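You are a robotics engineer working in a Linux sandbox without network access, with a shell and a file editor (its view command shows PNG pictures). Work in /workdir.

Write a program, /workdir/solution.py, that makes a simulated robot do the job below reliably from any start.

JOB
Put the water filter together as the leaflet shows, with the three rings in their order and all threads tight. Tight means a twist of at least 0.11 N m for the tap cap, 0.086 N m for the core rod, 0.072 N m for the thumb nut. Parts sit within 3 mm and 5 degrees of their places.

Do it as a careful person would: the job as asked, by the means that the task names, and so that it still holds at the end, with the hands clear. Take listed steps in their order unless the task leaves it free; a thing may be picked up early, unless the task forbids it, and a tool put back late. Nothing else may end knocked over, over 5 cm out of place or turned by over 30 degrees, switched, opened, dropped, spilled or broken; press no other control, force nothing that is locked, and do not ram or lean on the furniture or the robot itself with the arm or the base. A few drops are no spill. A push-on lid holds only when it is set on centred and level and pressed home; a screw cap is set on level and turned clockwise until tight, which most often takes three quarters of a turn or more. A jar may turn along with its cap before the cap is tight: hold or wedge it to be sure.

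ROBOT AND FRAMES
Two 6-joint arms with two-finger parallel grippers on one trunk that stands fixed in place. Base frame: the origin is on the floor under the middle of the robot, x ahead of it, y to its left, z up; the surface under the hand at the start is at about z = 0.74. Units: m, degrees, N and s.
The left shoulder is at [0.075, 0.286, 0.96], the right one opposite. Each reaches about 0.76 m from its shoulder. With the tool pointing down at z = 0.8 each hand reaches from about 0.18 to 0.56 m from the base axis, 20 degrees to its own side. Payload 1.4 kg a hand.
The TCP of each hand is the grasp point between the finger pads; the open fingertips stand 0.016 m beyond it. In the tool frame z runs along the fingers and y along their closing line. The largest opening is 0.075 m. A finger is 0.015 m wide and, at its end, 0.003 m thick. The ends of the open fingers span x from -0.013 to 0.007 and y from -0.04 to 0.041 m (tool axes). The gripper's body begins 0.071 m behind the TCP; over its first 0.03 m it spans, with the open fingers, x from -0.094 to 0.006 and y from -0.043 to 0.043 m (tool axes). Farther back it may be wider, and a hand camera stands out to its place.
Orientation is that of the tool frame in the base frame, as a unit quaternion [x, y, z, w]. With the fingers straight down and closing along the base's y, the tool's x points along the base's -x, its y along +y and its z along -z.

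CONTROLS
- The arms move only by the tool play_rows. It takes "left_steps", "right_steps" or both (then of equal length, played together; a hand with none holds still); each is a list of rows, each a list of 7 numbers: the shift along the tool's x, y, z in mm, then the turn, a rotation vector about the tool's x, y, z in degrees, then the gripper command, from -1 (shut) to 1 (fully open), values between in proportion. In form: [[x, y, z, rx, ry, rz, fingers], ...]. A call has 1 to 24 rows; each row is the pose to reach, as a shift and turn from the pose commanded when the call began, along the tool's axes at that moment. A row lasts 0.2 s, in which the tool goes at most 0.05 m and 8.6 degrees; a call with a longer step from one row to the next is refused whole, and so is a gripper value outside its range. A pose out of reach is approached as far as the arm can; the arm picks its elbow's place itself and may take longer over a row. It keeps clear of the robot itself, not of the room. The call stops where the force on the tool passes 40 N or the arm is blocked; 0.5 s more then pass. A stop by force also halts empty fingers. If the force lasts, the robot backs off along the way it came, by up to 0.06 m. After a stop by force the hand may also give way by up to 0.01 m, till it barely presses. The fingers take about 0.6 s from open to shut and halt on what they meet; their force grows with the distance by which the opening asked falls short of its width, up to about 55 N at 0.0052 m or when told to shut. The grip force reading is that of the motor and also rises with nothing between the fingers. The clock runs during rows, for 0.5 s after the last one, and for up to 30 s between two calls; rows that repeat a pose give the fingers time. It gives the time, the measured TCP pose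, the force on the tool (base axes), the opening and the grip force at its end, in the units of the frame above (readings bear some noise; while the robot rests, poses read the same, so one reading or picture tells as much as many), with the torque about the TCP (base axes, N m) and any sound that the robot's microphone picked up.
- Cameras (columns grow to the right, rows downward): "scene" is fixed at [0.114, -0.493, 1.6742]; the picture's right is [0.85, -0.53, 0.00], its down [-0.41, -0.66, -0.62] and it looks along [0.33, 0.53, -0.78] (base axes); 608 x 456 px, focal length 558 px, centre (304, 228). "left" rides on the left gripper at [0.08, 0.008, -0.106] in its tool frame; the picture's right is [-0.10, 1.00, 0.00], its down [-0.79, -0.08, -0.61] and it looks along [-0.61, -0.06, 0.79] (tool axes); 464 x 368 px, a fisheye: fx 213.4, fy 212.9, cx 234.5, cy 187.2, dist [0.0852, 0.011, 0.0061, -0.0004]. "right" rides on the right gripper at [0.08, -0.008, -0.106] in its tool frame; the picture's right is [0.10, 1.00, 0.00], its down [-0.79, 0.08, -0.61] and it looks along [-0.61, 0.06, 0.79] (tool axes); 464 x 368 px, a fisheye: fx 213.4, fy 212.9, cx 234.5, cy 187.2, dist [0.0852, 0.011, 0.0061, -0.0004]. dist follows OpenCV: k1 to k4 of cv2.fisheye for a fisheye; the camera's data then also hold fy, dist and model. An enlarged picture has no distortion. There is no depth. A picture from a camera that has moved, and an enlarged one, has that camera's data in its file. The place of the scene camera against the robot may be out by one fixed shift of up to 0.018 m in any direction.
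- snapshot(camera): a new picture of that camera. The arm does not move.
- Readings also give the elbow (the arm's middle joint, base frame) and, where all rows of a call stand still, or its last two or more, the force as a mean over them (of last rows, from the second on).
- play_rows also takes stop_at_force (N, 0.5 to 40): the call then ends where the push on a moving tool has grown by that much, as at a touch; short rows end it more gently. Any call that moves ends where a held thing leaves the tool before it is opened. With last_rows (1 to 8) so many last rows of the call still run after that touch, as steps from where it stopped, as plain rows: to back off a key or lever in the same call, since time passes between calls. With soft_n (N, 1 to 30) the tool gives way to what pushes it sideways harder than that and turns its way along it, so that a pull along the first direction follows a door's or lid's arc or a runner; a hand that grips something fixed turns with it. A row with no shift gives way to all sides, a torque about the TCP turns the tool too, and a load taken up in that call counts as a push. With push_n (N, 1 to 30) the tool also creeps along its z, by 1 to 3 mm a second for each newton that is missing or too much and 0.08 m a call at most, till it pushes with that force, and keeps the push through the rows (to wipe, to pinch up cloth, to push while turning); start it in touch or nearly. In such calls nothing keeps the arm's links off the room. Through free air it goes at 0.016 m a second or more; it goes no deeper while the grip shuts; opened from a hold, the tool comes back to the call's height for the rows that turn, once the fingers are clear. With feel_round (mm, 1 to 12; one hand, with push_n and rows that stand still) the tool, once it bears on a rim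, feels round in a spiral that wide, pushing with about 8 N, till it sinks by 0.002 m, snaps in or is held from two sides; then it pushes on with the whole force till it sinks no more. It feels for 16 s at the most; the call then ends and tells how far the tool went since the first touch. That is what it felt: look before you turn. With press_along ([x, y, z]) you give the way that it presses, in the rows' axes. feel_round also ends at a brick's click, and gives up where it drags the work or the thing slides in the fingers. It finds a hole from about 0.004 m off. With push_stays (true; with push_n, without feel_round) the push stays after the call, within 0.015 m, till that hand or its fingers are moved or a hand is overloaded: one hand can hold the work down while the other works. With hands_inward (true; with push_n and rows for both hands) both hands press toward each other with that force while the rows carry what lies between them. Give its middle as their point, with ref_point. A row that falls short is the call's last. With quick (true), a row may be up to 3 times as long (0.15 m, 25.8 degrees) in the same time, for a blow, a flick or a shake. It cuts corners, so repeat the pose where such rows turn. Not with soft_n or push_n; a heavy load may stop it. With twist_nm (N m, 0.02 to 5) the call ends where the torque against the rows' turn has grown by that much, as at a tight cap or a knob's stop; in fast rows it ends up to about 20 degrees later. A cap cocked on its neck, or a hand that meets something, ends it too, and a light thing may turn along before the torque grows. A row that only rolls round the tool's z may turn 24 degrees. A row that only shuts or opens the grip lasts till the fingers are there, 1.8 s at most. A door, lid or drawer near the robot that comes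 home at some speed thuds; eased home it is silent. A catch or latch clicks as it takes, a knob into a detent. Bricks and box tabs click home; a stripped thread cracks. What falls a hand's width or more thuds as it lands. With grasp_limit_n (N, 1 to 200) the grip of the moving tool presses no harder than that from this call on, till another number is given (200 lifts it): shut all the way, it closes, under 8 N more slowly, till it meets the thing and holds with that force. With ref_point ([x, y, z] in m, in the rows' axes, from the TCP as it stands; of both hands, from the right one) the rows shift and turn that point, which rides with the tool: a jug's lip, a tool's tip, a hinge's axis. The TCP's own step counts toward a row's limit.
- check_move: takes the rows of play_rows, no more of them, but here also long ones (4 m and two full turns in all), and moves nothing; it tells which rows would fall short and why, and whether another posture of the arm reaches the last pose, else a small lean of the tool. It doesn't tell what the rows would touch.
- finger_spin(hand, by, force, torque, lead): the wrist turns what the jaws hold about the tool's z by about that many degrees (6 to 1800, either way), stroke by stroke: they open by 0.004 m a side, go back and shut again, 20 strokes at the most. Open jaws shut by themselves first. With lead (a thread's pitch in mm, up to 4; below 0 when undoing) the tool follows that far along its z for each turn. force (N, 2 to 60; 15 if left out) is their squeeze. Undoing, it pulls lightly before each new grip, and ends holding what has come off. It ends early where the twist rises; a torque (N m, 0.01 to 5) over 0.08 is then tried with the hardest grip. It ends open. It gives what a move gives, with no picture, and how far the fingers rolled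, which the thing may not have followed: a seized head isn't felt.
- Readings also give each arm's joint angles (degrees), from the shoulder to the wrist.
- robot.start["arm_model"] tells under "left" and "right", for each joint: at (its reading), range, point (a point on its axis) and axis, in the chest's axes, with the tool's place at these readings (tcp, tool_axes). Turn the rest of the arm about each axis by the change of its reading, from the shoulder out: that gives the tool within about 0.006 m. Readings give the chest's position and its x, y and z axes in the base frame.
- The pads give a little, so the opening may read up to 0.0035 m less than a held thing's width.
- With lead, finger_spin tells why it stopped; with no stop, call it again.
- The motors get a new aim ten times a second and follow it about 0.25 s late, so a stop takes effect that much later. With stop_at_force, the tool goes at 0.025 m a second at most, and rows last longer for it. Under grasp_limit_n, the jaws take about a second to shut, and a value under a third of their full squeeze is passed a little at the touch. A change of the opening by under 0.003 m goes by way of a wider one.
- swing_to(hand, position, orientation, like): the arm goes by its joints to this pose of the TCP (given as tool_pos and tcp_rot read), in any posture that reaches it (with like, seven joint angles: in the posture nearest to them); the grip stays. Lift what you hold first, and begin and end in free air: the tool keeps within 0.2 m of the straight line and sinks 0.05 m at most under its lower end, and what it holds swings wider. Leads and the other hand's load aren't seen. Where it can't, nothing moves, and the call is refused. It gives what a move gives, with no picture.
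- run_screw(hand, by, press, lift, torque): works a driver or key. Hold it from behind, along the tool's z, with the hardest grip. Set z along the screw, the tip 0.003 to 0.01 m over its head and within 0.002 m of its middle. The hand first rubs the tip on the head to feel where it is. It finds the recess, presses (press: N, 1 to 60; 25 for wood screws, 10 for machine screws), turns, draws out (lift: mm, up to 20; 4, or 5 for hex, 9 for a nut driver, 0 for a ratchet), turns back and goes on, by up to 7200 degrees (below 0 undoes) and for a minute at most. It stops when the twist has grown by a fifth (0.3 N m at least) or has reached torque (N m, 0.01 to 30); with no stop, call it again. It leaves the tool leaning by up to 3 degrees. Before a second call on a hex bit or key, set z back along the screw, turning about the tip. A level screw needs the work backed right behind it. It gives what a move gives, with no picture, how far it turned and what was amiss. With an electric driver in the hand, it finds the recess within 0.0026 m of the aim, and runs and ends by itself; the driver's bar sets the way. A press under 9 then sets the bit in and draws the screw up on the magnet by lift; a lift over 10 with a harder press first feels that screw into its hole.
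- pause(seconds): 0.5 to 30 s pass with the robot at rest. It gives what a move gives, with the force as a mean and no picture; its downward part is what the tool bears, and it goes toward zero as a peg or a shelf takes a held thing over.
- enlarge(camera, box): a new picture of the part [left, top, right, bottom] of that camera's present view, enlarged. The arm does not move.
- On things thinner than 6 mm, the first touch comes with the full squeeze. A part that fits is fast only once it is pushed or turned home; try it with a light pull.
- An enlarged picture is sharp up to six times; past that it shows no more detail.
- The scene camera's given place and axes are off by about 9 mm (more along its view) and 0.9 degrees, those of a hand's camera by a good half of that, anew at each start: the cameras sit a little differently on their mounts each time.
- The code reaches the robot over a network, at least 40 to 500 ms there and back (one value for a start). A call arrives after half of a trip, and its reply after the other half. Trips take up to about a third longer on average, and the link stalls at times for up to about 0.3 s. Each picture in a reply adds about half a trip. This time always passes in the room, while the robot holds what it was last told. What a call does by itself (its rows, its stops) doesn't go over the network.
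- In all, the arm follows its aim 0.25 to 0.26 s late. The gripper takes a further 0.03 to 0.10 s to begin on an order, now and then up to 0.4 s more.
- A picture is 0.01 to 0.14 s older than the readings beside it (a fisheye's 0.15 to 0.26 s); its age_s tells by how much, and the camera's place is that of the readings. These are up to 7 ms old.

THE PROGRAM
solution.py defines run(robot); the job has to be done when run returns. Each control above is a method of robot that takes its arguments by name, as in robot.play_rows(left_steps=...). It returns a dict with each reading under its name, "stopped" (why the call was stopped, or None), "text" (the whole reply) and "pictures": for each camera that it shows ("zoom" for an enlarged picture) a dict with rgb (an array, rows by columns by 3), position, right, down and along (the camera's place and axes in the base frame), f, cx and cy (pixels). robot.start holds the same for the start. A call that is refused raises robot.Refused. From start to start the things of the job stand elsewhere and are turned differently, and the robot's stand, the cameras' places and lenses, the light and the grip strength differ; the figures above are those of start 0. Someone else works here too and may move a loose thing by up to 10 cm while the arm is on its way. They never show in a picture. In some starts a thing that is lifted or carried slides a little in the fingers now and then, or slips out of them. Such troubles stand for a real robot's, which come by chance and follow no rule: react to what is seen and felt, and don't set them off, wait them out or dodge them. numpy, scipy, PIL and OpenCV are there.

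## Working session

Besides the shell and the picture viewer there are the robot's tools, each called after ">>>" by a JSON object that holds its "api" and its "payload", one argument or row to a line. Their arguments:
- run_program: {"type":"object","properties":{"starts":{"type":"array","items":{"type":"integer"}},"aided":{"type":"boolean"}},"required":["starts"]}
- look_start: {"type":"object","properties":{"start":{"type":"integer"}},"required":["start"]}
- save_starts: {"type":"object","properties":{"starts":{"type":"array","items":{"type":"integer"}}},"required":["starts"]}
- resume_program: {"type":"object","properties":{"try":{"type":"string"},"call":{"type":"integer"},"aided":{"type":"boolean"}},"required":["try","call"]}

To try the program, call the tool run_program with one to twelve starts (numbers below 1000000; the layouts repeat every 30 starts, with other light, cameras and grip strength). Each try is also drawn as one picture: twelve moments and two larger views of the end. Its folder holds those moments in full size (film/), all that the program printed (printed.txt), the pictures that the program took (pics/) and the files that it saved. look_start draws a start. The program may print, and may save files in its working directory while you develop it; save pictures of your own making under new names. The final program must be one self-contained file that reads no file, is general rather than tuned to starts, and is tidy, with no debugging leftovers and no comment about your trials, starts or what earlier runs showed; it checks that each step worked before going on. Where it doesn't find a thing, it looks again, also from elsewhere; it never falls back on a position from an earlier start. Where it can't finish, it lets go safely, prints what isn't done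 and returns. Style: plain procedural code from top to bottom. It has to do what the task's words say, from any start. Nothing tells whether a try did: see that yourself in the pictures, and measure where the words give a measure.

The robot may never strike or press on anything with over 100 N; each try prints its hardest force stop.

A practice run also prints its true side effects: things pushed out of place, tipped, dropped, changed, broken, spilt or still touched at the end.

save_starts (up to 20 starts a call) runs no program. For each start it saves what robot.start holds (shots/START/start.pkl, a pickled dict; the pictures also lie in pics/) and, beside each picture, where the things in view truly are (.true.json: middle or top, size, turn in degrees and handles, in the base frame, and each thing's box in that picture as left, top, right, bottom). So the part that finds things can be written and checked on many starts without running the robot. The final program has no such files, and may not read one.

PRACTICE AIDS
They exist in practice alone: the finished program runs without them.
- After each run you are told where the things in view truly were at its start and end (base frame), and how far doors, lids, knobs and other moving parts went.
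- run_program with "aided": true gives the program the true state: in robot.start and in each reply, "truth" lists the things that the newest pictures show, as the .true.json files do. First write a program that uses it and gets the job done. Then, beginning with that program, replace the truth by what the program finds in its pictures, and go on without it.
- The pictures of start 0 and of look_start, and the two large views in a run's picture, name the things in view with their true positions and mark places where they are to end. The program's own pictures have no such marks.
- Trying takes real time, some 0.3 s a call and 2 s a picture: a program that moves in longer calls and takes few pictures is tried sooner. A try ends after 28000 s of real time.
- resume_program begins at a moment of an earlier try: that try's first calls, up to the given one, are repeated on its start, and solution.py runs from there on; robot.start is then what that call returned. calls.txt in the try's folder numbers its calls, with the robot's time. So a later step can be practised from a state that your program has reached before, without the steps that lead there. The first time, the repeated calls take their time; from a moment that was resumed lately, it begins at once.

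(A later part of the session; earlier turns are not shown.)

```bash
cd /workdir && cat prog/30_vision.py
```

```text
# ---------------------------------------------------------------- pictures and models

def as_view(picture):
    axes = Rotation.from_matrix(np.array([picture["right"], picture["down"], picture["along"]]).T).as_matrix()
    return {"rgb": np.ascontiguousarray(picture["rgb"]), "pose": pose(axes, 1000 * np.array(picture["position"])),
            "f": np.array([picture["f"], picture.get("fy", picture["f"])]),
            "c": np.array([picture["cx"], picture["cy"]]) - 0.5,
            "dist": picture["dist"] if picture.get("model") == "fisheye" else None,
            "mask": np.zeros(picture["rgb"].shape[:2], np.uint8)}


def project(view, points):
    v = (points - view["pose"][:3, 3]) @ view["pose"][:3, :3]
    if view["dist"] is None:
        return v[..., :2] / np.maximum(v[..., 2:], 1) * view["f"] + view["c"]
    side = np.hypot(v[..., 0], v[..., 1]) + 1e-9
    angle = np.arctan2(side, v[..., 2])
    bent = np.where(angle < 1.5, angle * np.polyval([*view["dist"][::-1], 1], angle ** 2), 3)
    return v[..., :2] * (bent / side)[..., None] * view["f"] + view["c"]


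def sample(image, uv):
    flat = np.asarray(uv, np.float32).reshape(len(uv), -1, 2)
    out = cv2.remap(image, flat, None, cv2.INTER_LINEAR, borderMode=cv2.BORDER_REPLICATE)
    return out.reshape(uv.shape[:-1] + image.shape[2:])


def shown(view, uv):
    """Which pixels lie in the picture and are not behind the hand."""
    inside = np.all((uv > 3) & (uv < np.array(view["mask"].shape[::-1]) - 4), axis=-1)
    return inside & (sample(view["mask"], uv) == 0)


def model_of(name):
    """A model is a list of round pieces with their offsets, or else an array of edge points and their tangents."""
    model = [(name, 0 * X)] + PIECES.get(name, [])
    for part in job["fitted"] if name == "tank" else ():
        model += [(piece, at + seat_of(part)) for piece, at in model_of(part)]
    return model


def seat_of(name):
    """Where a part belongs, in the tank's frame."""
    return TAP * (name in ON_TAP) + PART[name]["seat"] * Z


def corners(model, count=8):
    around = about(Z, np.arange(count) * 360 / count)[:, :3, 0]
    return np.vstack([at + r * around + z * Z for name, at in model for r, z in SECTION[name]])


def extent(model):
    """Middle and radius of a ball around the model."""
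    points = model[0] if isinstance(model, np.ndarray) else corners(model)
    middle = (points.min(0) + points.max(0)) / 2
    return middle, np.linalg.norm(points - middle, axis=1).max()


def hidden(model, points, eye):
    """Which points the model's opaque pieces hide from the eye, all in the model's frame."""
    out = np.zeros(len(points), bool)
    rays = unit(eye - points)
    for name, at in model:
        s = np.array(SECTION[name], float)
        off = np.cross(points - at - s[:, 1].max() / 2 * Z, rays)
        near = ~out & (np.linalg.norm(off, axis=1) < np.hypot(s[:, 0].max(), s[:, 1].max() / 2))
        if name in CLEAR or not near.any():
            continue
        r0, z0, dr, dz = s[:-1, 0], s[:-1, 1], np.diff(s[:, 0]), np.diff(s[:, 1])
        x, d, flat = points[near] - at, rays[near], dz == 0
        xx, xd, dd = ((a[:, :2] * b[:, :2]).sum(1)[:, None] for a, b in ((x, x), (x, d), (d, d)))
        with np.errstate(all="ignore"):
            t = (z0[flat] - x[:, 2:]) / d[:, 2:]
            along = (np.sqrt(xx + 2 * t * xd + t * t * dd) - r0[flat]) / dr[flat]
            hit = ((t > 0.15) & (along > 0) & (along < 1)).any(1)
            k = dr[~flat] / dz[~flat]
            r = r0[~flat] + k * (x[:, 2:] - z0[~flat])
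            a, b, c = dd - (k * d[:, 2:]) ** 2, xd - r * k * d[:, 2:], xx - r * r
            root = np.sqrt(b * b - a * c)
            for t in ((-b - root) / a, (-b + root) / a):
                along = (x[:, 2:] + t * d[:, 2:] - z0[~flat]) / dz[~flat]
                hit |= ((t > 0.15) & (along >= 0) & (along <= 1)).any(1)
        out[near] = hit
    return out


def covered(view, points, covers):
    """Which points lie behind other things, given as (model, pose)."""
    out = np.zeros(len(points), bool)
    for model, T in covers:
        out |= hidden(model, apply(inverse(T), points), apply(inverse(T), place(view["pose"])))
    return out


def outline(model, eye, angle):
    """Points and tangents of the edges that the eye sees, that many radians apart."""
    if isinstance(model, np.ndarray):
        return model
    points, tangents = [], []
    for name, at in model:
        s, e = SECTION[name], eye - at
        step = angle * np.linalg.norm(e - s[-2][1] * Z)
        for r, z in dict.fromkeys(s):
            if r > 0:
                a = np.linspace(0, 2 * np.pi, max(8, int(2 * np.pi * r / step)), endpoint=False)
                points.append(np.c_[r * np.cos(a), r * np.sin(a), 0 * a + z] + at)
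                tangents.append(np.c_[-np.sin(a), np.cos(a), 0 * a])
        for (r0, z0), (r1, z1) in zip(s, s[1:]):
            graze = (r0 + (r1 - r0) * (e[2] - z0) / max(z1 - z0, 1e-6)) / (np.hypot(e[0], e[1]) + 1e-9)
            for side in (-1, 1) if z1 - z0 > step and abs(graze) < 1 else ():
                a = np.arctan2(e[1], e[0]) + side * np.arccos(graze)
                low, high = (np.array([r * np.cos(a), r * np.sin(a), z]) for r, z in ((r0, z0), (r1, z1)))
                n = max(1, int(np.linalg.norm(np.cross(high - low, unit(e - low))) / step))
                points.append(np.linspace(low, high, 2 * n + 1)[1::2] + at)
                tangents.append(np.tile(unit(high - low), (n, 1)))
    points, tangents = np.vstack(points), np.vstack(tangents)
    seen = ~hidden(model, points, eye)
    return points[seen], tangents[seen]


def model_edges(view, model, T, covers=(), spacing=5.0):
    """The model's visible edge points, with their pixels and their normals in the picture."""
    points, tangents = outline(model, apply(inverse(T), place(view["pose"])), spacing / view["f"][0])
    uv = project(view, apply(T, points))
    normals = unit(project(view, apply(T, points + 0.05 * tangents)) - uv)[:, ::-1] * [1, -1]
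    keep = shown(view, uv) & ~covered(view, apply(T, points), covers) if len(uv) else []
    return points[keep], uv[keep], normals[keep]


def edges_near(view, uv, normals, reach):
    """Offsets and strengths of the picture's edges along each normal."""
    if "soft" not in view:
        view["soft"] = cv2.GaussianBlur(view["rgb"].astype(np.float32), (0, 0), 0.8)
    offsets = np.arange(-reach - 2, reach + 3.0)
    line = uv[:, None] + offsets[:, None] * normals[:, None]
    side = (normals[:, ::-1] * [1, -1])[:, None]
    colour = sum(sample(view["soft"], line + k * side) for k in (-1.5, 0, 1.5)) / 3
    slope = np.linalg.norm(colour[:, 2:] - colour[:, :-2], axis=2) / 2
    a, b, c = slope[:, :-2], slope[:, 1:-1], slope[:, 2:]
    peak = (b > a) & (b >= c) & (b > 1.5) & (b > 0.3 * cv2.dilate(slope, np.ones((1, 9)))[:, 1:-1])
    where = offsets[2:-2] + np.where(peak, 0.5 * (a - c) / np.minimum(a - 2 * b + c, -1e-6), 0)
    return where, np.where(peak, b * b / (b * b + 36), 0)


def fit(views, model, T, loose, widths=(5, 3, 2, 1.2, 0.8), covers=()):
    """The pose at which the model's edges lie on those of the pictures, the share that do, and its covariance.

    loose tells how well the pose was known: in mm, in degrees of lean and in degrees about the model's axis."""
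    start, axis = T, np.outer(T[:3, 2], T[:3, 2])
    known = np.eye(6) / loose[0] ** 2
    known[3:, 3:] = (np.eye(3) - axis) / loose[1] ** 2 + axis / loose[2] ** 2
    for width in widths:
        found = []
        for view in views:
            points, uv, normals = model_edges(view, model, T, covers, 6 if view["dist"] is None else 2.5)
            if len(points) > 5:
                found.append((view, points, uv, normals, *edges_near(view, uv, normals, int(3 * width + 2))))
        if not found:
            return T, 0.0, inverse(known)
        for _ in range(3):
            H, b, hits = known.copy(), known @ np.r_[place(start) - place(T), turn_of(start @ inverse(T))], []
            for view, points, uv, normals, where, strength in found:
                world = apply(T, points)
                along = (project(view, world + 0.01 * np.eye(4, 3)[:, None]) * normals).sum(2)
                slope = 100 * (along[:3] - along[3]).T
                J = np.c_[slope, np.radians(np.cross(world - place(T), slope))]
                miss = where - (along[3] - (uv * normals).sum(1))[:, None]
                like = strength * np.exp(-0.5 * (miss / width) ** 2)
                total = like.sum(1)
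                weight = total / (total + 0.25) / (width + 0.5) ** 2
                H += J.T @ (J * weight[:, None])
                b += J.T @ (weight * (like * miss).sum(1) / (total + 1e-9))
                hits.append(like.max(1))
            step = np.linalg.solve(H, b)
            T = pose((turn(step[3:]) @ T)[:3, :3], place(T) + step[:3])
    return T, np.concatenate(hits).mean(), inverse(H)


def edge_field(rgb, valid):
    """Edge strength and direction as two images, such that edges along a given line give a positive sum."""
    soft = cv2.GaussianBlur(rgb.astype(np.float32), (0, 0), 0.8)
    gx, gy = (cv2.Sobel(soft, cv2.CV_32F, a, 1 - a) / 8 for a in (1, 0))
    xx, yy, xy = (np.einsum("ijk,ijk->ij", a, b) for a, b in ((gx, gx), (gy, gy), (gx, gy)))
    gain = valid / (xx + yy + 30 + 0.5 * cv2.dilate(xx + yy, np.ones((3, 3))))
    return [cv2.GaussianBlur((g * gain).astype(np.float32), (0, 0), 1.0) for g in (xx - yy, 2 * xy)]


def edge_match(field, uv, normals):
    """For each pixel, how well edges at these offsets from it and with these normals agree with the field."""
    half, score = int(np.abs(uv).max()) + 1, 0
    for image, share in zip(field, (normals[:, 0] ** 2 - normals[:, 1] ** 2, 2 * normals[:, 0] * normals[:, 1])):
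        stamp = np.zeros((2 * half + 1, 2 * half + 1), np.float32)
        np.add.at(stamp, tuple(np.rint(uv + half).astype(int).T[::-1]), share / len(uv))
        score = score + cv2.filter2D(image, -1, stamp, borderType=cv2.BORDER_CONSTANT)
    return score


def search(view, model, T, reach, depths=(0,), covers=(), sideways=np.inf):
    """The pose, within reach across the line of sight, at which the model's outline matches best."""
    middle, radius = extent(model)
    eye, half = place(view["pose"]), 1.15 * radius + reach
    sight = apply(T, middle) - eye
    far, size = np.linalg.norm(sight), int(min(300, 90 * half / radius))
    across = unit(np.cross(view["pose"][:3, 1], sight))
    f, c = size / 2 / half * far, size // 2
    aimed = {"pose": pose(np.c_[across, np.cross(sight / far, across), sight / far], eye), "f": np.array([f, f]),
             "c": c, "dist": None, "mask": np.zeros((size, size), np.uint8)}
    u, v = np.meshgrid((np.arange(size) - c) / f, (np.arange(size) - c) / f)
    uv = project(view, apply(aimed["pose"], far * np.dstack([u, v, np.ones_like(u)])))
    smooth = cv2.GaussianBlur(view["rgb"], (0, 0), max(0.3, 0.4 * view["f"][0] / f))
    field, best = edge_field(sample(smooth, uv), shown(view, uv)), (0, T)
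    for depth in depths:
        moved = shift(depth * sight / far) @ T
        _, uv, normals = model_edges(aimed, model, moved, covers, 1.5)
        if len(uv):
            score = edge_match(field, uv - c, normals) * (np.hypot(u, v) * far <= reach) * (np.abs(u) * far <= sideways)
            k = score.argmax()
            if score.flat[k] > best[0]:
                best = score.flat[k], shift(aimed["pose"][:3, :2] @ [u.flat[k], v.flat[k]] * (far + depth)) @ moved
    return best[1]


def search_table(view, model, T, reach, covers=()):
    """The pose, slid over the table within reach, at which the model's outline matches best."""
    points, _, n = model_edges(view, model, T, covers, 4)
    if len(points) < 6:
        return T
    steps = np.linspace(-reach, reach, 2 * int(3 * reach ** 0.5) + 1)
    moves = np.stack(np.meshgrid(steps, steps, 0), -1).reshape(-1, 3)
    uv = project(view, apply(T, points) + moves[:, None])
    straight, slanted = (sample(image, uv) * shown(view, uv) for image in edge_field(view["rgb"], view["mask"] == 0))
    score = (straight * (n[:, 0] ** 2 - n[:, 1] ** 2) + 2 * slanted * n[:, 0] * n[:, 1]).mean(1)
    return shift(moves[score.argmax()]) @ T
```

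```bash
cd /workdir && cat prog/40_find.py
```

```text
# ---------------------------------------------------------------- finding things

def likeness(rgb, colour):
    """How well each pixel fits one of the colour's ranges."""
    hsv = cv2.cvtColor(rgb.astype(np.float32) / 255, cv2.COLOR_RGB2HSV)
    best = 0
    for ranges in COLOUR[colour]:
        like = 1
        for k, ((low, high), soft) in enumerate(zip(ranges, (5, 0.1, 0.12))):
            off = np.abs((hsv[..., k] - (low + high) / 2 + 180) % 360 - 180) - (high - low) / 2
            like = like * np.clip(1 - off / soft, 0, 1)
        best = np.maximum(best, like)
    return best


def colour_share(view, name, T, covers=()):
    """How much of the part's visible surface has its colour, and how many square pixels of it are in view."""
    s, around = np.array(SECTION[name], float), about(Z, np.arange(0, 360, 15))[:, :3, 0]
    points, areas = [], []
    for (r0, z0), (r1, z1) in zip(s, s[1:]):
        for r, z in np.linspace((r0, z0), (r1, z1), 7)[1::2]:
            points.append(r * around + z * Z)
            areas.append(((z1 - z0) * around - (r1 - r0) * Z) * r * np.radians(15) / 3)
    points, eye = np.vstack(points), apply(inverse(T), place(view["pose"]))
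    size = (np.vstack(areas) * unit(eye - points)).sum(1) * view["f"][0] ** 2 / ((eye - points) ** 2).sum(1)
    uv = project(view, apply(T, points))
    size = np.maximum(size, 0) * shown(view, uv) * ~covered(view, apply(T, points), [(model_of(name), T), *covers])
    like = likeness(sample(view["rgb"], uv[None]), PART[name]["colour"])[0]
    return like @ size / (size.sum() + 1e-9), size.sum()


def table_grid(cell):
    x, y = np.meshgrid(*(np.arange(low, high, cell, np.float32) for low, high in FIELD.T))
    return np.dstack([x, y, 0 * x + TABLE + 2])


def rim_match(view, grid, name, r, z):
    """For each cell of the grid, how well the picture shows this rim of the part standing there, and how much."""
    cell, uv = grid[0, 1, 0] - grid[0, 0, 0], project(view, grid + z * Z)
    rgb, valid = sample(view["rgb"], uv), shown(view, uv)
    field = edge_field(rgb, valid)
    if name in SLIM:
        n = unit(np.cross(grid - place(view["pose"]), Z))[..., :2]
        upright = np.maximum(field[0] * (n[..., 0] ** 2 - n[..., 1] ** 2) + 2 * field[1] * n[..., 0] * n[..., 1], 0)
        cells, blue = (grid - grid[0, 0])[..., :2] / cell, cv2.blur(rgb[..., 2] * np.float32(SLIM[name]), (3, 3))
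        beside = np.maximum(*(sample(blue, cells + side * n * (r + 5) / cell) for side in (-1, 1)))
        edges = np.sqrt(np.multiply(*(sample(upright, cells + side * n * r / cell) for side in (-1, 1))))
        edges *= np.clip((blue - beside + 5) / 25, 0, 1)
    else:
        ring = about(Z, np.arange(0, 360, 3))[:, :2, 0]
        edges = edge_match(field, ring * r / cell, ring)
    tint = likeness(rgb, PART[name]["colour"]) if z < 70 else 1
    away = np.hypot(*np.mgrid[-int(r / cell):int(r / cell) + 1, -int(r / cell):int(r / cell) + 1]) * cell
    band = ((away < r - 1) & (away > r - 7)).astype(np.float32)
    tinted, share = (cv2.filter2D(image.astype(np.float32), -1, band / band.sum()) for image in (tint * valid, valid))
    return np.maximum(edges * tinted, 0) / np.maximum(share, 0.5) ** 2, share


def spots(views, name, count):
    """The places on the table where the part's rims and colour show best in all the pictures together."""
    rims = PART[name]["rims"]
    grid = table_grid(max(2.0, rims[0][0] ** 0.5 / 2))
    total, seen = np.zeros((2,) + grid.shape[:2])
    for view in views:
        coarse = grid[::8, ::8]
        rows, columns = np.nonzero(shown(view, project(view, coarse))
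                                   & (np.linalg.norm(coarse - place(view["pose"]), axis=2) < 600))
        if len(rows) > 8:
            cut = np.s_[8 * rows.min():8 * rows.max() + 8, 8 * columns.min():8 * columns.max() + 8]
            scores, shares = zip(*(rim_match(view, grid[cut], name, r, z) for r, z in rims))
            weight = (np.min(shares, 0) * 400 / np.linalg.norm(grid[cut] - place(view["pose"]), axis=2)) ** 2
            total[cut] += weight * np.prod(np.add(scores, 0.01), 0) ** (0.5 / len(rims))
            seen[cut] += weight
    score, found = total / (seen + 0.5), []
    for _ in range(count):
        best = grid.reshape(-1, 3)[score.argmax()]
        found.append(shift(best))
        score[np.linalg.norm(grid - best, axis=2) < rims[0][0] + 10] = 0
    return found


def tap_way(views, T):
    """The tank's pose, turned so that its tap lies where the pictures show it."""
    angles, score = np.arange(0, 360, 2), 0
    points, tangents = outline([("tap", TAP)], TAP + 1000 * Z, 0.003)
    for view in views:
        poses = shift(place(T)) @ about(Z, angles)
        uv, ahead = (project(view, np.array([apply(P, p) for P in poses])) for p in (points, points + tangents))
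        t = unit(ahead - uv)
        straight, slanted = (sample(f, uv) for f in edge_field(view["rgb"], view["mask"] == 0))
        edges = straight * (t[..., 1] ** 2 - t[..., 0] ** 2) - 2 * slanted * t[..., 0] * t[..., 1]
        pipe = project(view, np.array([apply(P, np.linspace(75 * X, TAP, 8) + 55 * Z) for P in poses]))
        white = likeness(sample(view["rgb"], pipe), "white").mean(1)
        score = score + (edges * shown(view, uv)).mean(1) * white
    return shift(place(T)) @ about(Z, angles[np.argmax(score)])


def tap_score(views, T, covers=()):
    """How well the pictures show the tap where this pose of the tank has it."""
    base, _, tap, *fitted = model_of("tank")
    return fit(views, [tap], T, (1.5, 0.01, 0.01), (1.5, 1), [*covers, ([base, *fitted], T)])[1]


def pale_top(view, name, T):
    """1 where the part's top is as light as what lies round it, 0 where it is clearly darker, like print on paper."""
    ring = about(Z, np.arange(0, 360, 20))[:, :3, 0] * radius(name)
    top, beside = sample(view["rgb"], project(view, apply(T, [0.6 * ring, 1.8 * ring] + height(name) * Z))).min(2)
    return np.interp(np.median(top) / (np.percentile(beside, 75) + 1), [0.75, 0.97], [0, 1])


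def candidates(views, name, loose, count):
    """Poses at which the part may stand, the likeliest first, each with how well it fits."""
    found = []
    for T in spots(views, name, count):
        T, score, _ = fit(views, model_of(name), tap_way(views, T) if name == "tank" else T, loose, (2, 1.4, 1, 0.7))
        if name == "tank" and tap_score(views, T) < 0.33:
            score /= 2
        share, size = np.array([colour_share(view, name, T) for view in views]).T
        if name == "nut":
            share *= [pale_top(view, name, T) for view in views]
        found.append((score * (share @ size ** 0.5) / (np.sum(size ** 0.5) + 1), T))
    return sorted(found, key=lambda c: -c[0])


def note_sighting(view, name, T, cov):
    """Keep a sighting of a part that stands on the table, for the calibration."""
    thing = things.setdefault(name, {"pose": T, "state": "loose"})
    if thing.get("mark") is None:
        thing["mark"] = len(job["marks"])
        job["marks"].append(np.r_[place(T)[:2], TABLE if name == "tank" else TABLE + 2])
        job["levels"].append((job["marks"][-1][2], 0.3 if name == "tank" else 2.0))
    sight = place(T) - place(view["pose"])
    cov = cov[:5, :5] + np.diag([2e-6 * sight @ sight] * 3 + [0.2] * 2)
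    cov[:3, :3] += 5e-5 * np.outer(sight, sight)
    job["sightings"].append({"hand": view["hand"], "q": view["q"], "mark": thing["mark"],
                             "seen": inverse(view["pose"]) @ T, "weight": inverse(np.linalg.cholesky(cov))})


def calibrate(scales=(4, 3)):
    """Find the arms' errors and the parts' places that agree best with all sightings; stray ones count little."""
    usual = np.r_[0, 0, 0, 0, -1, np.zeros(10)]
    spread = np.r_[12, 6, 5, 0.4, 0.6, 0.2, 0.5, 0.8, 0.8, 2, 2, 3, 0.4, 0.4, 0.3]
    levels = np.array(job["levels"])
    x = np.r_[arms["left"]["error"], arms["right"]["error"], np.ravel(job["marks"])]
    known = np.r_[spread, spread, np.c_[np.full((len(levels), 2), 300), levels[:, 1]].ravel()] ** -2.0
    prior = np.r_[usual, usual, np.c_[np.array(job["marks"])[:, :2], levels[:, 0]].ravel()]
    for scale in scales:
        H, b = np.diag(known), known * (prior - x)
        for first, hand in zip((0, 15), HANDS):
            own = [s for s in job["sightings"] if s["hand"] == hand]
            if not own:
                continue
            q, mark, seen, weight = (np.array([s[key] for s in own]) for key in ("q", "mark", "seen", "weight"))
            T = camera_at(hand, q, (x[first:first + 15] + 1e-3 * np.eye(16, 15))[:, None]) @ seen
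            columns = 30 + 3 * mark[:, None] + np.arange(3)
            miss = np.einsum("nij,knj->nik", weight, np.dstack([place(T) - x[columns], turn_to_upright(T)]))
            J = np.zeros((len(own), 5, len(x)))
            J[..., first:first + 15] = 1e3 * (miss[..., :15] - miss[..., 15:])
            np.put_along_axis(J, columns[:, None].repeat(5, 1), -weight[..., :3], 2)
            trust = (1 + (miss[..., 15] ** 2).sum(1) / scale ** 2)[:, None] ** -0.5
            J = (J * trust[..., None]).reshape(-1, len(x))
            H, b = H + J.T @ J, b - J.T @ (miss[..., 15] * trust).ravel()
        x = x + np.linalg.solve(H, b)
    arms["left"]["error"], arms["right"]["error"], job["marks"] = x[:15], x[15:30], list(x[30:].reshape(-1, 3))
    for thing in things.values():
        if thing.get("mark") is not None:
            thing["pose"] = shift(job["marks"][thing["mark"]]) @ about(Z, heading(thing["pose"][:3, 0]))


def turn_to_upright(T):
    """How far the pose leans, as turns about x and y."""
    return np.degrees(np.cross(Z, T[..., :3, 2])[..., :2])


def forget_sightings():
    job.update(sightings=[], marks=[], levels=[])
    things.clear()


def others(*names):
    """Models and poses of all things but these and those in a hand."""
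    return [(model_of(name), thing["pose"]) for name, thing in things.items()
            if name not in names and (thing["state"] == "loose" or thing["state"] == "lost" and name == "tank")]


def note_all(views):
    """Sight every loose part in each picture, and calibrate the arms by that."""
    for view in views:
        for name, thing in things.items():
            if thing["state"] == "loose" and lean(thing["pose"]) < 10:
                T, score, cov = fit([view], model_of(name), thing["pose"], (15, 5, 3), (2, 1.2, 0.7), others(name))
                share, size = colour_share(view, name, T, others(name))
                if score * share > 0.25 and size > 25:
                    note_sighting(view, name, T, cov)
    calibrate((10, 5, 3))
    for view in views:
        view["pose"] = camera_at(view["hand"], view["q"])


def assign(views, names, least=0.3):
    """Give each of these parts its best place in the pictures, and no place to two parts."""
    found = [(score, name, T) for name in names
             for score, T in candidates(views, name, (2, 0.3, 3), 50 if name in SLIM else 5)]
    for score, name, T in sorted(found, key=lambda c: -c[0]):
        taken = any(np.linalg.norm((place(T) - place(thing["pose"]))[:2]) < radius(name) + radius(other) - 5
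                    for other, thing in things.items() if thing["state"] == "loose")
        log("   candidate", name, round(score, 2), place(T), "taken" * taken, "had" * (name in things)) if score > (0.35 if taken else 0.2) else 0  #DEV
        if things.get(name, {}).get("state", "lost") == "lost" and score > least and not taken:
            things[name] = {"pose": at_rest(T), "state": "loose"}


def radius(name):
    return max(r for r, _ in SECTION[name])


def map_table(views):
    """Calibrate the arms roughly by the most striking parts, then find all parts and calibrate by them."""
    forget_sightings()
    for name in ("deck", "gasket", "red ring", "yellow ring", "black ring", "plate", "cap", "sleeve", "lid", "tank"):
        found = [(view, *candidates([view], name, (15, 3, 3), 3)[0]) for view in views]
        found = [(view, T) for view, score, T in found if score > 0.3]
        for view, T in found:
            if sum(np.linalg.norm(place(T) - place(other)) < 70 for _, other in found) > len(found) / 2:
                note_sighting(view, name, *fit([view], model_of(name), T, (15, 5, 3), (0.7,))[::2])
    if len(things) < 4:
        raise RuntimeError("the parts are not in sight")
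    calibrate((100, 50, 25, 12, 6, 4, 3))
    for view in views:
        view["pose"] = camera_at(view["hand"], view["q"])
    forget_sightings()
    assign(views, PART)
    note_all(views)


def map_ground(views):
    """For each cell of the table, how far it is from where bare table ends; below zero on a tray or the like."""
    grid, votes, seen = table_grid(4), 0, 0
    for view in views:
        uv = project(view, grid)
        blocked = np.zeros_like(view["mask"])
        for model, T in others():
            fill_hull(blocked, project(view, apply(T, corners(model, 16))))
        weight = shown(view, uv) & (sample(cv2.dilate(blocked, np.ones((5, 5))), uv) == 0)
        weight = weight * (400 / np.linalg.norm(grid - place(view["pose"]), axis=2)) ** 2
        votes, seen = votes + weight * likeness(sample(view["rgb"], uv), "wood"), seen + weight
    wood = cv2.medianBlur((votes > 0.5 * seen).astype(np.uint8), 3)
    known = cv2.erode((seen > 0).astype(np.uint8), np.ones((3, 3)))
    ends = [np.rot90(carried_on(np.rot90(wood, k), np.rot90(known, k)), -k) for k in range(4)]
    bare = cv2.medianBlur(ends[0] & ends[2] | ends[1] & ends[3], 5)
    job["ground"] = 4 * (cv2.distanceTransform(bare, cv2.DIST_L2, 5) - cv2.distanceTransform(1 - bare, cv2.DIST_L2, 5))


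def carried_on(image, known):
    """The image with each unknown cell filled from the nearest known one above it."""
    return np.take_along_axis(image, np.maximum.accumulate(np.arange(len(known))[:, None] * known), 0)


def ground(points):
    return sample(job["ground"], (points[..., :2] - FIELD[0]) / 4)


def fill_hull(image, uv):
    cv2.fillConvexPoly(image, cv2.convexHull(np.clip(uv, -3000, 3000).astype(np.int32)), 1)


def hand_mask(view, gap):
    """The pixels that the hand's own fingers and body cover, and the fisheye's black corners."""
    mask, own = np.zeros_like(view["mask"]), dict(view, pose=arms[view["hand"]]["mount"])
    if view["dist"] is not None:
        mask[np.linalg.norm((np.indices(mask.shape[::-1]).T - view["c"]) / view["f"], axis=2) > 1.26] = 1
    root, knee, end, front, back, far = FINGER
    pads = [[knee, knee * [1, 0, 1], end, front, back, far], [root, root * [1, 0, 1], knee, knee * [1, 0, 1], far, [-94, 0, -62]]]
    solids = [(np.array(pad) + gap / 2 * Y) * [1, side, 1] for pad in pads for side in (-1, 1)]
    solids.append(np.array([[x, y, z] for x in (-94, 8) for y in (-48, 48) for z in (-70, -170)]))
    for solid in solids:
        fill_hull(mask, project(own, (solid[:, None] + solid).reshape(-1, 3) / 2))
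    return cv2.dilate(mask, np.ones((3, 3)), iterations=int(view["f"][0] / 130) + 1)
```

```bash
cd /workdir && cat prog/50_motion.py prog/60_survey.py
```

```text
# ---------------------------------------------------------------- keeping clear

def hand_balls(gap):
    """Balls (x, y, z, radius) in the tool frame that fill the fingers, the gripper's body and its camera."""
    balls = []
    for z in (14, 8, 1, -8, -18, -30, -43, -58):
        r, back = np.interp(-z, [-16, 17, 60], [1.5, 4, 13]), np.interp(-z, [-16, 62], [-8, -94])
        for x in np.linspace(7 - r, back + r, int((7 - back) / (2 * r + 3)) + 1):
            balls += [(x, side * (gap / 2 + r), z, r) for side in (-1, 1)]
    balls += [(x, y, -86, 18) for x in (-10, -44, -78) for y in (-28, 0, 28)]
    balls += [(-44, 0, -120, 36), (-44, 0, -175, 68), (20, 0, -114, 9), (40, 0, -114, 9), (60, 0, -114, 9)]
    return np.array(balls + [(88, 0, -116, 20)])


def part_balls(name, T):
    """Small balls over the outside of a part."""
    model = model_of(name)
    points = corners(model, 16)
    walls = [points * [1, 1, 0] + z * Z for z in np.arange(15, points[:, 2].max(), 15)]
    outer = np.hypot(points[:, 0], points[:, 1]) > radius(name) - 0.1
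    points = np.unique(np.vstack([points] + [wall[outer] for wall in walls]).round(), axis=0)
    return np.c_[apply(T, points), np.ones(len(points))]


def gap_to(model, T, centres, radii):
    """For each ball, its distance from the model, taken as filled down to its underside; 40 at the most."""
    out = np.full(centres.shape[:-1], 40.0)
    radii = np.broadcast_to(radii, out.shape)
    middle, size = extent(model)
    near = np.linalg.norm(centres - apply(T, middle), axis=-1) - radii < size + 40
    points = apply(inverse(T), centres[near])
    for name, at in model:
        s, p = np.array(SECTION[name], float), points - at
        r, z = np.hypot(p[:, :1], p[:, 1:2]), p[:, 2:]
        side = np.abs(r - (s[1:, 0] + s[:-1, 0]) / 2) - np.abs(np.diff(s[:, 0])) / 2
        above = np.maximum(z - np.maximum(s[1:, 1], s[:-1, 1]), -z)
        out[near] = np.minimum(out[near], np.hypot(np.maximum(side, 0), np.maximum(above, 0)).min(1) - radii[near])
    return out


def ball_centres(q, balls):
    """Where the hand's balls, and five more along the forearm, lie in the arm's own frame."""
    elbow, wrist, tool = links(q)
    centres = balls @ np.swapaxes(tool[..., :3, :3], -1, -2) + place(tool)[..., None, :]
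    return np.concatenate([centres, np.linspace(place(elbow), place(wrist), 5, axis=-2)], -2)


def gap_to_body(hand, centres):
    platform = (centres + place(arms[hand]["base"]))[..., ::2] - PLATFORM
    post = np.stack([np.hypot(centres[..., 0], centres[..., 1]), centres[..., 2]], -1) - POST
    return np.linalg.norm(np.maximum([platform, post], 0), axis=-1).min(0)


def clearance(hand, q, gap, obstacles, other_tool, load=None):
    """For each set of joint angles, how far the hand, the forearm and the load stay from everything.

    The robot guards its body by its own readings, so the hand has to be clear of it by those as well."""
    balls = hand_balls(gap) if load is None else np.vstack([hand_balls(gap), part_balls(*load)])
    error, radii = arms[hand]["error"], np.r_[balls[:, 3], [40] * 5]
    centres = ball_centres(q + error[6:12], balls[:, :3] + SAG)
    least = np.minimum(gap_to_body(hand, centres) - 2, gap_to_body(hand, ball_centres(q, balls[:, :3])) - 10) - radii
    centres = apply(arm_base(hand, error), centres)
    least = np.minimum(least, np.where(radii > 5, centres[..., 2] - radii - TABLE - 8, 40))
    least = np.minimum(least, np.linalg.norm(centres - apply(other_tool, -100 * Z), axis=-1) - radii - 130)
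    for model, T in obstacles:
        least = np.minimum(least, gap_to(model, T, centres, radii))
    return least.min(-1)


# ---------------------------------------------------------------- moving

def other_hand(hand):
    return HANDS[hand == "left"]


def note_joints(hand, T):
    arm = arms[hand]
    arm["q"] = solve_arm(inverse(arm["base"]) @ T)
    arm["links"] = np.clip(arm.get("links", arm["q"]), arm["q"] - PLAY, arm["q"] + PLAY)


def read_pose(reply, hand):
    return pose(Rotation.from_quat(reply[hand + "_tcp_rot"]).as_matrix(), 1000 * np.array(reply[hand + "_tool_pos"]))


def note_reply(reply):
    job["reply"] = {k: v for k, v in reply.items() if k != "pictures"}
    for hand in HANDS:
        note_joints(hand, read_pose(reply, hand))
        arms[hand]["gap"] = 1000 * reply[hand + "_finger_gap"]


def play(hand, aims, gaps=None, **options):
    """Send joint aims and finger openings as rows; False if the robot stopped short."""
    arm = arms[hand]
    gaps = np.broadcast_to(arm["opening"] if gaps is None else gaps, len(aims))
    for first in range(0, len(aims), 24):
        chunk, openings = np.array(aims[first:first + 24]), gaps[first:first + 24]
        steps = inverse(links(arm["aim"])[2]) @ links(chunk)[2]
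        rows = np.c_[place(steps), turn_of(steps), np.clip(2 * openings / WIDE_OPEN - 1, -1, 1)]
        reply = job["robot"].play_rows(**{hand + "_steps": rows.tolist()}, **options)
        note_reply(reply)
        arm["aim"], arm["opening"] = chunk[-1], openings[-1]
        for aim in chunk:
            arm["trail"] = np.clip(arm["trail"], aim - LAG, aim + LAG)
        if reply["stopped"] or "out of reach" in reply["text"] or "short" in reply["text"]:
            arm.update(aim=arm["q"], trail=arm["q"], adrift=True)
            return False
    return True


def follow(hand, aims, gaps=None):
    ran, load = play(hand, aims, gaps, quick=True), arms[hand]["load"]
    if load and not holds(hand, load[0]):
        raise RuntimeError("the fingers have lost the " + load[0])
    if not ran:
        raise RuntimeError("the " + hand + " hand was stopped on its way")


def holds(hand, name):
    return max(PART[name]["width"] - 4.5, 0.3) < arms[hand]["gap"] < PART[name]["width"] + 0.5


def paced(way, mm, degrees, ease=0):
    """Joint angles along the way, so far apart at the most, the first and last few of them closer."""
    fine = np.vstack([np.linspace(a, b, 30) for a, b in zip(way, way[1:])])
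    T = links(fine)[2]
    steps = inverse(T[:-1]) @ T[1:]
    size = np.maximum(np.linalg.norm(place(steps), axis=1) / mm, np.linalg.norm(turn_of(steps), axis=1) / degrees)
    gone = np.r_[0, np.cumsum(np.maximum(size, np.abs(np.diff(fine, axis=0)).max(1) / 1.5 / degrees) + 1e-9)]
    speed = np.convolve(np.ones(int(gone[-1]) + 1), np.ones(ease + 1))
    return np.array([np.interp(np.cumsum(speed) / speed.sum() * gone[-1], gone, joint) for joint in fine.T]).T


def raised(hand, q, level):
    """Joint angles with the tool lifted to that level, and drawn in or leant as far as the reach demands."""
    T = tool_at(hand, q)
    inward = unit((place(arms[hand]["base"]) - place(T)) * [1, 1, 0])
    options = joints_for(hand, shift(max(level - T[2, 3], 0) * Z + np.outer(np.arange(0, 300, 15), inward)) @ T)
    return np.clip(options[np.argmax(options[:, 2] > np.clip(q[2], 33, 40) - 1)], LOWEST + 1, HIGHEST - 1)


def detours(hand, q, scene):
    """Joint angles above and beside these, to which the arm has a free way; those with the most room first."""
    moves = np.array([[swing, -lift, bend, (lift - bend) / 2, 0, 0]
                      for lift in (15, 30, 45) for swing in (0, -14, 14, -28, 28) for bend in (0, 20)])
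    ways = np.clip(q + np.linspace(0, moves, 16), LOWEST, HIGHEST)
    clear = clearance(hand, ways, *scene)
    return ways[-1, np.argsort(-4 * clear[1:].min(0) - clear[-1], kind="stable")]


def ways_between(hand, start, goal, scene):
    """Ways as lists of joint angles: the straight one, then ever higher ones, then detours."""
    yield [start, goal]
    up, down = [start], [goal]
    for level in TABLE + np.arange(100, 440, 55):
        up, down = up + [raised(hand, start, level)], [raised(hand, goal, level)] + down
        yield from (up + [goal], [start] + down, up + down)
    outs = [up] + [[start, q, raised(hand, q, level)] for q in detours(hand, start, scene)[:3]]
    ins = [down] + [[raised(hand, q, level), q, goal] for q in detours(hand, goal, scene)[:3]]
    yield from (first + last for first in outs for last in ins)


def find_way(hand, goal, gap):
    """Joint angles to go through, so that the hand and its load pass over everything."""
    start, scene = arms[hand]["q"], (gap, others(), tool_at(other_hand(hand)), arms[hand]["load"])
    ends, best = clearance(hand, np.array([start, goal]), *scene), (-np.inf,)
    for way in ways_between(hand, start, goal, scene):
        q = paced(way, 12, 5)
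        tips = place(tool_at(hand, np.vstack([start, q])))
        near_ends = [end - 2 + 0.15 * np.linalg.norm(tips[1:] - tips[k], axis=1) for end, k in zip(ends, (0, -1))]
        dip = min(tips[0, 2], tips[-1, 2], TABLE + 120) - tips[1:, 2]
        clear = np.minimum(clearance(hand, q, *scene), 35 - 2 * dip)
        spare = (clear - np.minimum(np.minimum(*near_ends), 28)).min()
        if spare >= 0:
            return way[1:]
        if clear.min() > min(*ends, 7) - 4 and spare > best[0]:
            best = spare, way
    log("   tight way", best[0], ends)  #DEV
    if len(best) == 1:
        raise RuntimeError("the hand has no clear way")
    return best[1][1:]


def travel(hand, T, gap=None):
    """Go to a tool pose through free air."""
    arm = arms[hand]
    gap = arm["opening"] if gap is None else gap
    if gap < arm["opening"] - 3:
        follow(hand, [arm["aim"]], gap)
    goal = np.clip(joints_for(hand, T), LOWEST, HIGHEST)
    way = [arm["aim"]] + find_way(hand, goal, max(gap, arm["gap"]))
    aims = paced(way, *((45, 10) if arm["load"] else (65, 15)), ease=2)
    follow(hand, [*aims, goal], gap)
    arm["droop"] = 0
    renew_aim(hand)


def renew_aim(hand):
    """After a stop the robot's aim is not known exactly; give it anew."""
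    arm = arms[hand]
    if arm.pop("adrift", False):
        aim = arm["base"] @ links(arm["aim"])[2]
        note_reply(job["robot"].swing_to(hand=hand, position=(place(aim) / 1000).tolist(),
                                         orientation=Rotation.from_matrix(aim[:3, :3]).as_quat().tolist(),
                                         like=job["reply"][hand + "_joint angles"]))


def between(start, end, mm=5.0, degrees=4.0):
    """Poses in even steps from start to end, with the fingertips on a straight line."""
    start, end = start @ shift(TIP), end @ shift(TIP)
    move, spin = place(end) - place(start), turn_of(inverse(start) @ end)
    count = int(max(np.linalg.norm(move) / mm, np.linalg.norm(spin) / degrees)) + 1
    share = np.arange(1, count + 1)[:, None] / count
    return shift(share * move) @ start @ turn(share * spin) @ shift(-TIP)


def aims_for(hand, poses, press=0.0):
    """Aims that lead the soft joints through these poses, pressing down with so many newtons."""
    arm = arms[hand]
    path = joints_for(hand, np.array(poses))
    lead = [(arm["aim"] - arm["trail"]) / LAG]
    for step in np.diff([arm["links"], *path], axis=0):
        lead.append(np.clip(0.7 * lead[-1] + step / 0.1, -1, 1))
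    heights = (tool_at(hand, path[:, None] + np.eye(7, 6)) @ shift(TIP))[..., 2, 3]
    push = np.reshape(press, (-1, 1)) * (heights[:, 6:] - heights[:, :6]) / STIFFNESS
    return np.clip(path + arm["droop"] + (LAG + PLAY) * np.array(lead[1:]) + push, LOWEST - 1, HIGHEST + 1)


def slide(hand, poses, press=0.0):
    follow(hand, aims_for(hand, poses, press))


def creep(hand, goal, tolerance, tries=4):
    """Bring the tool to a pose near by, in free air, until the readings show it there."""
    arm = arms[hand]
    for left in range(tries, -1, -1):
        arm["droop"] = np.clip(0.4 * arm["droop"] + 0.6 * (arm["trail"] - arm["q"]), -0.7, 0.7)
        miss = apply(tool_at(hand), TIP) - apply(goal, TIP)
        trace = [*trace, miss] if left < tries else [miss]  #DEV
        if left == 0 or np.linalg.norm(miss * [1, 1, 0.5]) < tolerance:
            log("     creep", *trace)  #DEV
            return
        if np.linalg.norm(miss[:2]) > 40:
            raise RuntimeError("the hand is far from where it should be")
        slide(hand, between(tool_at(hand), goal, 10))


# ---------------------------------------------------------------- looking

def look(hand, points=None, box=None):
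    """A picture from this hand at rest: the whole, or enlarged around these points or to this box."""
    arm = arms[hand]
    size = np.array(arm["lens"]["mask"].shape[::-1])
    if points is not None:
        uv = np.clip(project(dict(arm["lens"], pose=camera_at(hand)), points), 0, size)
        half = np.clip(np.ptp(uv, axis=0).max() / 2, 35, 130)
        middle = np.clip((uv.min(0) + uv.max(0)) / 2, half, size - half)
        box = np.r_[middle - half, middle + half]
    for _ in range(3):
        if box is None:
            view = as_view(job["robot"].snapshot(camera=hand)["pictures"][hand])
        else:
            view = as_view(job["robot"].enlarge(camera=hand, box=[int(edge) for edge in box])["pictures"]["zoom"])
        before = tool_at(hand, arm["q"])
        note_joints(hand, view["pose"] @ inverse(arm["given mount"]))
        if np.linalg.norm(place(tool_at(hand, arm["q"])) - place(before)) < 0.8:
            break
        log("     still moving", place(tool_at(hand, arm["q"])) - place(before))  #DEV
    view.update(hand=hand, q=arm["links"], pose=camera_at(hand), rgb=cv2.transform(view["rgb"], arm["balance"]))
    view["mask"] = hand_mask(view, arm["gap"])
    return view


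def around(name, T, margin):
    """Points that enclose a part with some room to spare."""
    points = corners(model_of(name))
    return apply(T, points + margin * unit(points - points.mean(0)))


def find_fingers(hand):
    """Find where the camera truly sits on the hand, from a picture of the open fingers."""
    arm = arms[hand]
    points, tangents = [], []
    for side in (-1, 1):
        line = (FINGER + arm["gap"] / 2 * Y) * [1, side, 1]
        for a, b, count in zip(line[1:], line[2:], (20, 2, 8, 30)):
            points.append(np.linspace(a, b, count + 2)[1:-1])
            tangents.append(np.tile(unit(b - a), (count, 1)))
    model = np.array([np.vstack(points), np.vstack(tangents)])
    view = look(hand, apply(tool_at(hand), model[0] * [1, 1.3, 1]))
    view.update(pose=arm["given mount"], mask=0 * view["mask"])
    T = search(view, model, np.eye(4), 16, np.arange(-28, 29, 4))
    T, score, _ = fit([view], model, T, (10, 0.01, 0.01), (3, 2, 1.5))
    log("  fingers", hand, place(T), round(score, 2))  #DEV
    if score > 0.5:
        arm["mount"] = inverse(T) @ arm["given mount"]
    return score > 0.5


def balance_colours(hand):
    """Take the colour cast out of this hand's pictures, so that its own fingers look neutral, and lighten dark ones."""
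    view = look(hand)
    own = cv2.erode(view["mask"], np.ones((15, 15)))[:260] > 0
    colour = view["rgb"][:260][own].mean(0)
    gain = np.clip(100 / view["rgb"].mean(), 1, 1.5)
    arms[hand]["balance"] = np.diag(gain * colour.mean() / colour) @ arms[hand]["balance"]


def stance(hand, x, y, z, yaw, pitch):
    """A tool pose for the right hand, or its mirror image for the left; pitch leans the fingers outward."""
    side = 1 if hand == "right" else -1
    return shift([x, side * y, TABLE + z]) @ about(Z, side * yaw) @ about(Y, 180 - pitch)


def home(hand):
    return stance(hand, *VIEWPOINTS[-1])


def rest(hand):
    """Take this hand out of the other one's way."""
    if np.linalg.norm(place(tool_at(hand)) - place(home(hand))) > 40:
        travel(hand, home(hand))


def set_up(robot):
    job.clear()
    job.update(robot=robot, fitted=[], turned=0, misses=[])
    forget_sightings()
    chest = pose(np.array(robot.start["chest axes"]).T, 1000 * np.array(robot.start["chest position"]))
    for hand, side in zip(HANDS, (1, -1)):
        lens = as_view(robot.start["pictures"][hand])
        mount = inverse(read_pose(robot.start, hand)) @ lens["pose"]
        arms[hand] = {"base": chest @ shift([60, 300 * side, 0]), "error": np.zeros(15), "lens": lens,
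                      "given mount": mount, "mount": mount, "balance": np.eye(3), "opening": WIDE_OPEN,
                      "load": None, "droop": 0, "rounds": 0}
    note_reply(robot.start)
    for arm in arms.values():
        arm.update(aim=arm["q"], trail=arm["q"])


def look_round(hand):
    """Pictures of the table from all this hand's viewpoints, each time round from a little elsewhere."""
    arm, views = arms[hand], []
    aside = np.sin(arm["rounds"] * np.array([4, 2, 0, 1, 0])) * [20, 50, 0, -30, 0]
    arm["rounds"] += 1
    for viewpoint in VIEWPOINTS + aside:
        T = stance(hand, *viewpoint)
        if clearance(hand, joints_for(hand, T), WIDE_OPEN, others(), tool_at(other_hand(hand)), arm["load"]) > 10:
            travel(hand, T, None if arm["load"] else WIDE_OPEN)
            views += [look(hand), look(hand, box=(132, 20, 332, 220))]
    return views


def survey():
    """Look over the table with both hands."""
    views = []
    first, second = sorted(HANDS, key=lambda hand: abs(tool_at(hand)[1, 3]))
    rest(second)
    for hand in (first, second):
        for viewpoint in VIEWPOINTS:
            travel(hand, stance(hand, *viewpoint), WIDE_OPEN)
            if find_fingers(hand):
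                break
        else:
            raise RuntimeError("a hand camera does not show its fingers")
        balance_colours(hand)
        views += look_round(hand)
    keep("survey", views)  #DEV
    map_table(views)
    map_ground(views)
    for name in PART:
        things.setdefault(name, {"pose": np.eye(4), "state": "lost"})
```

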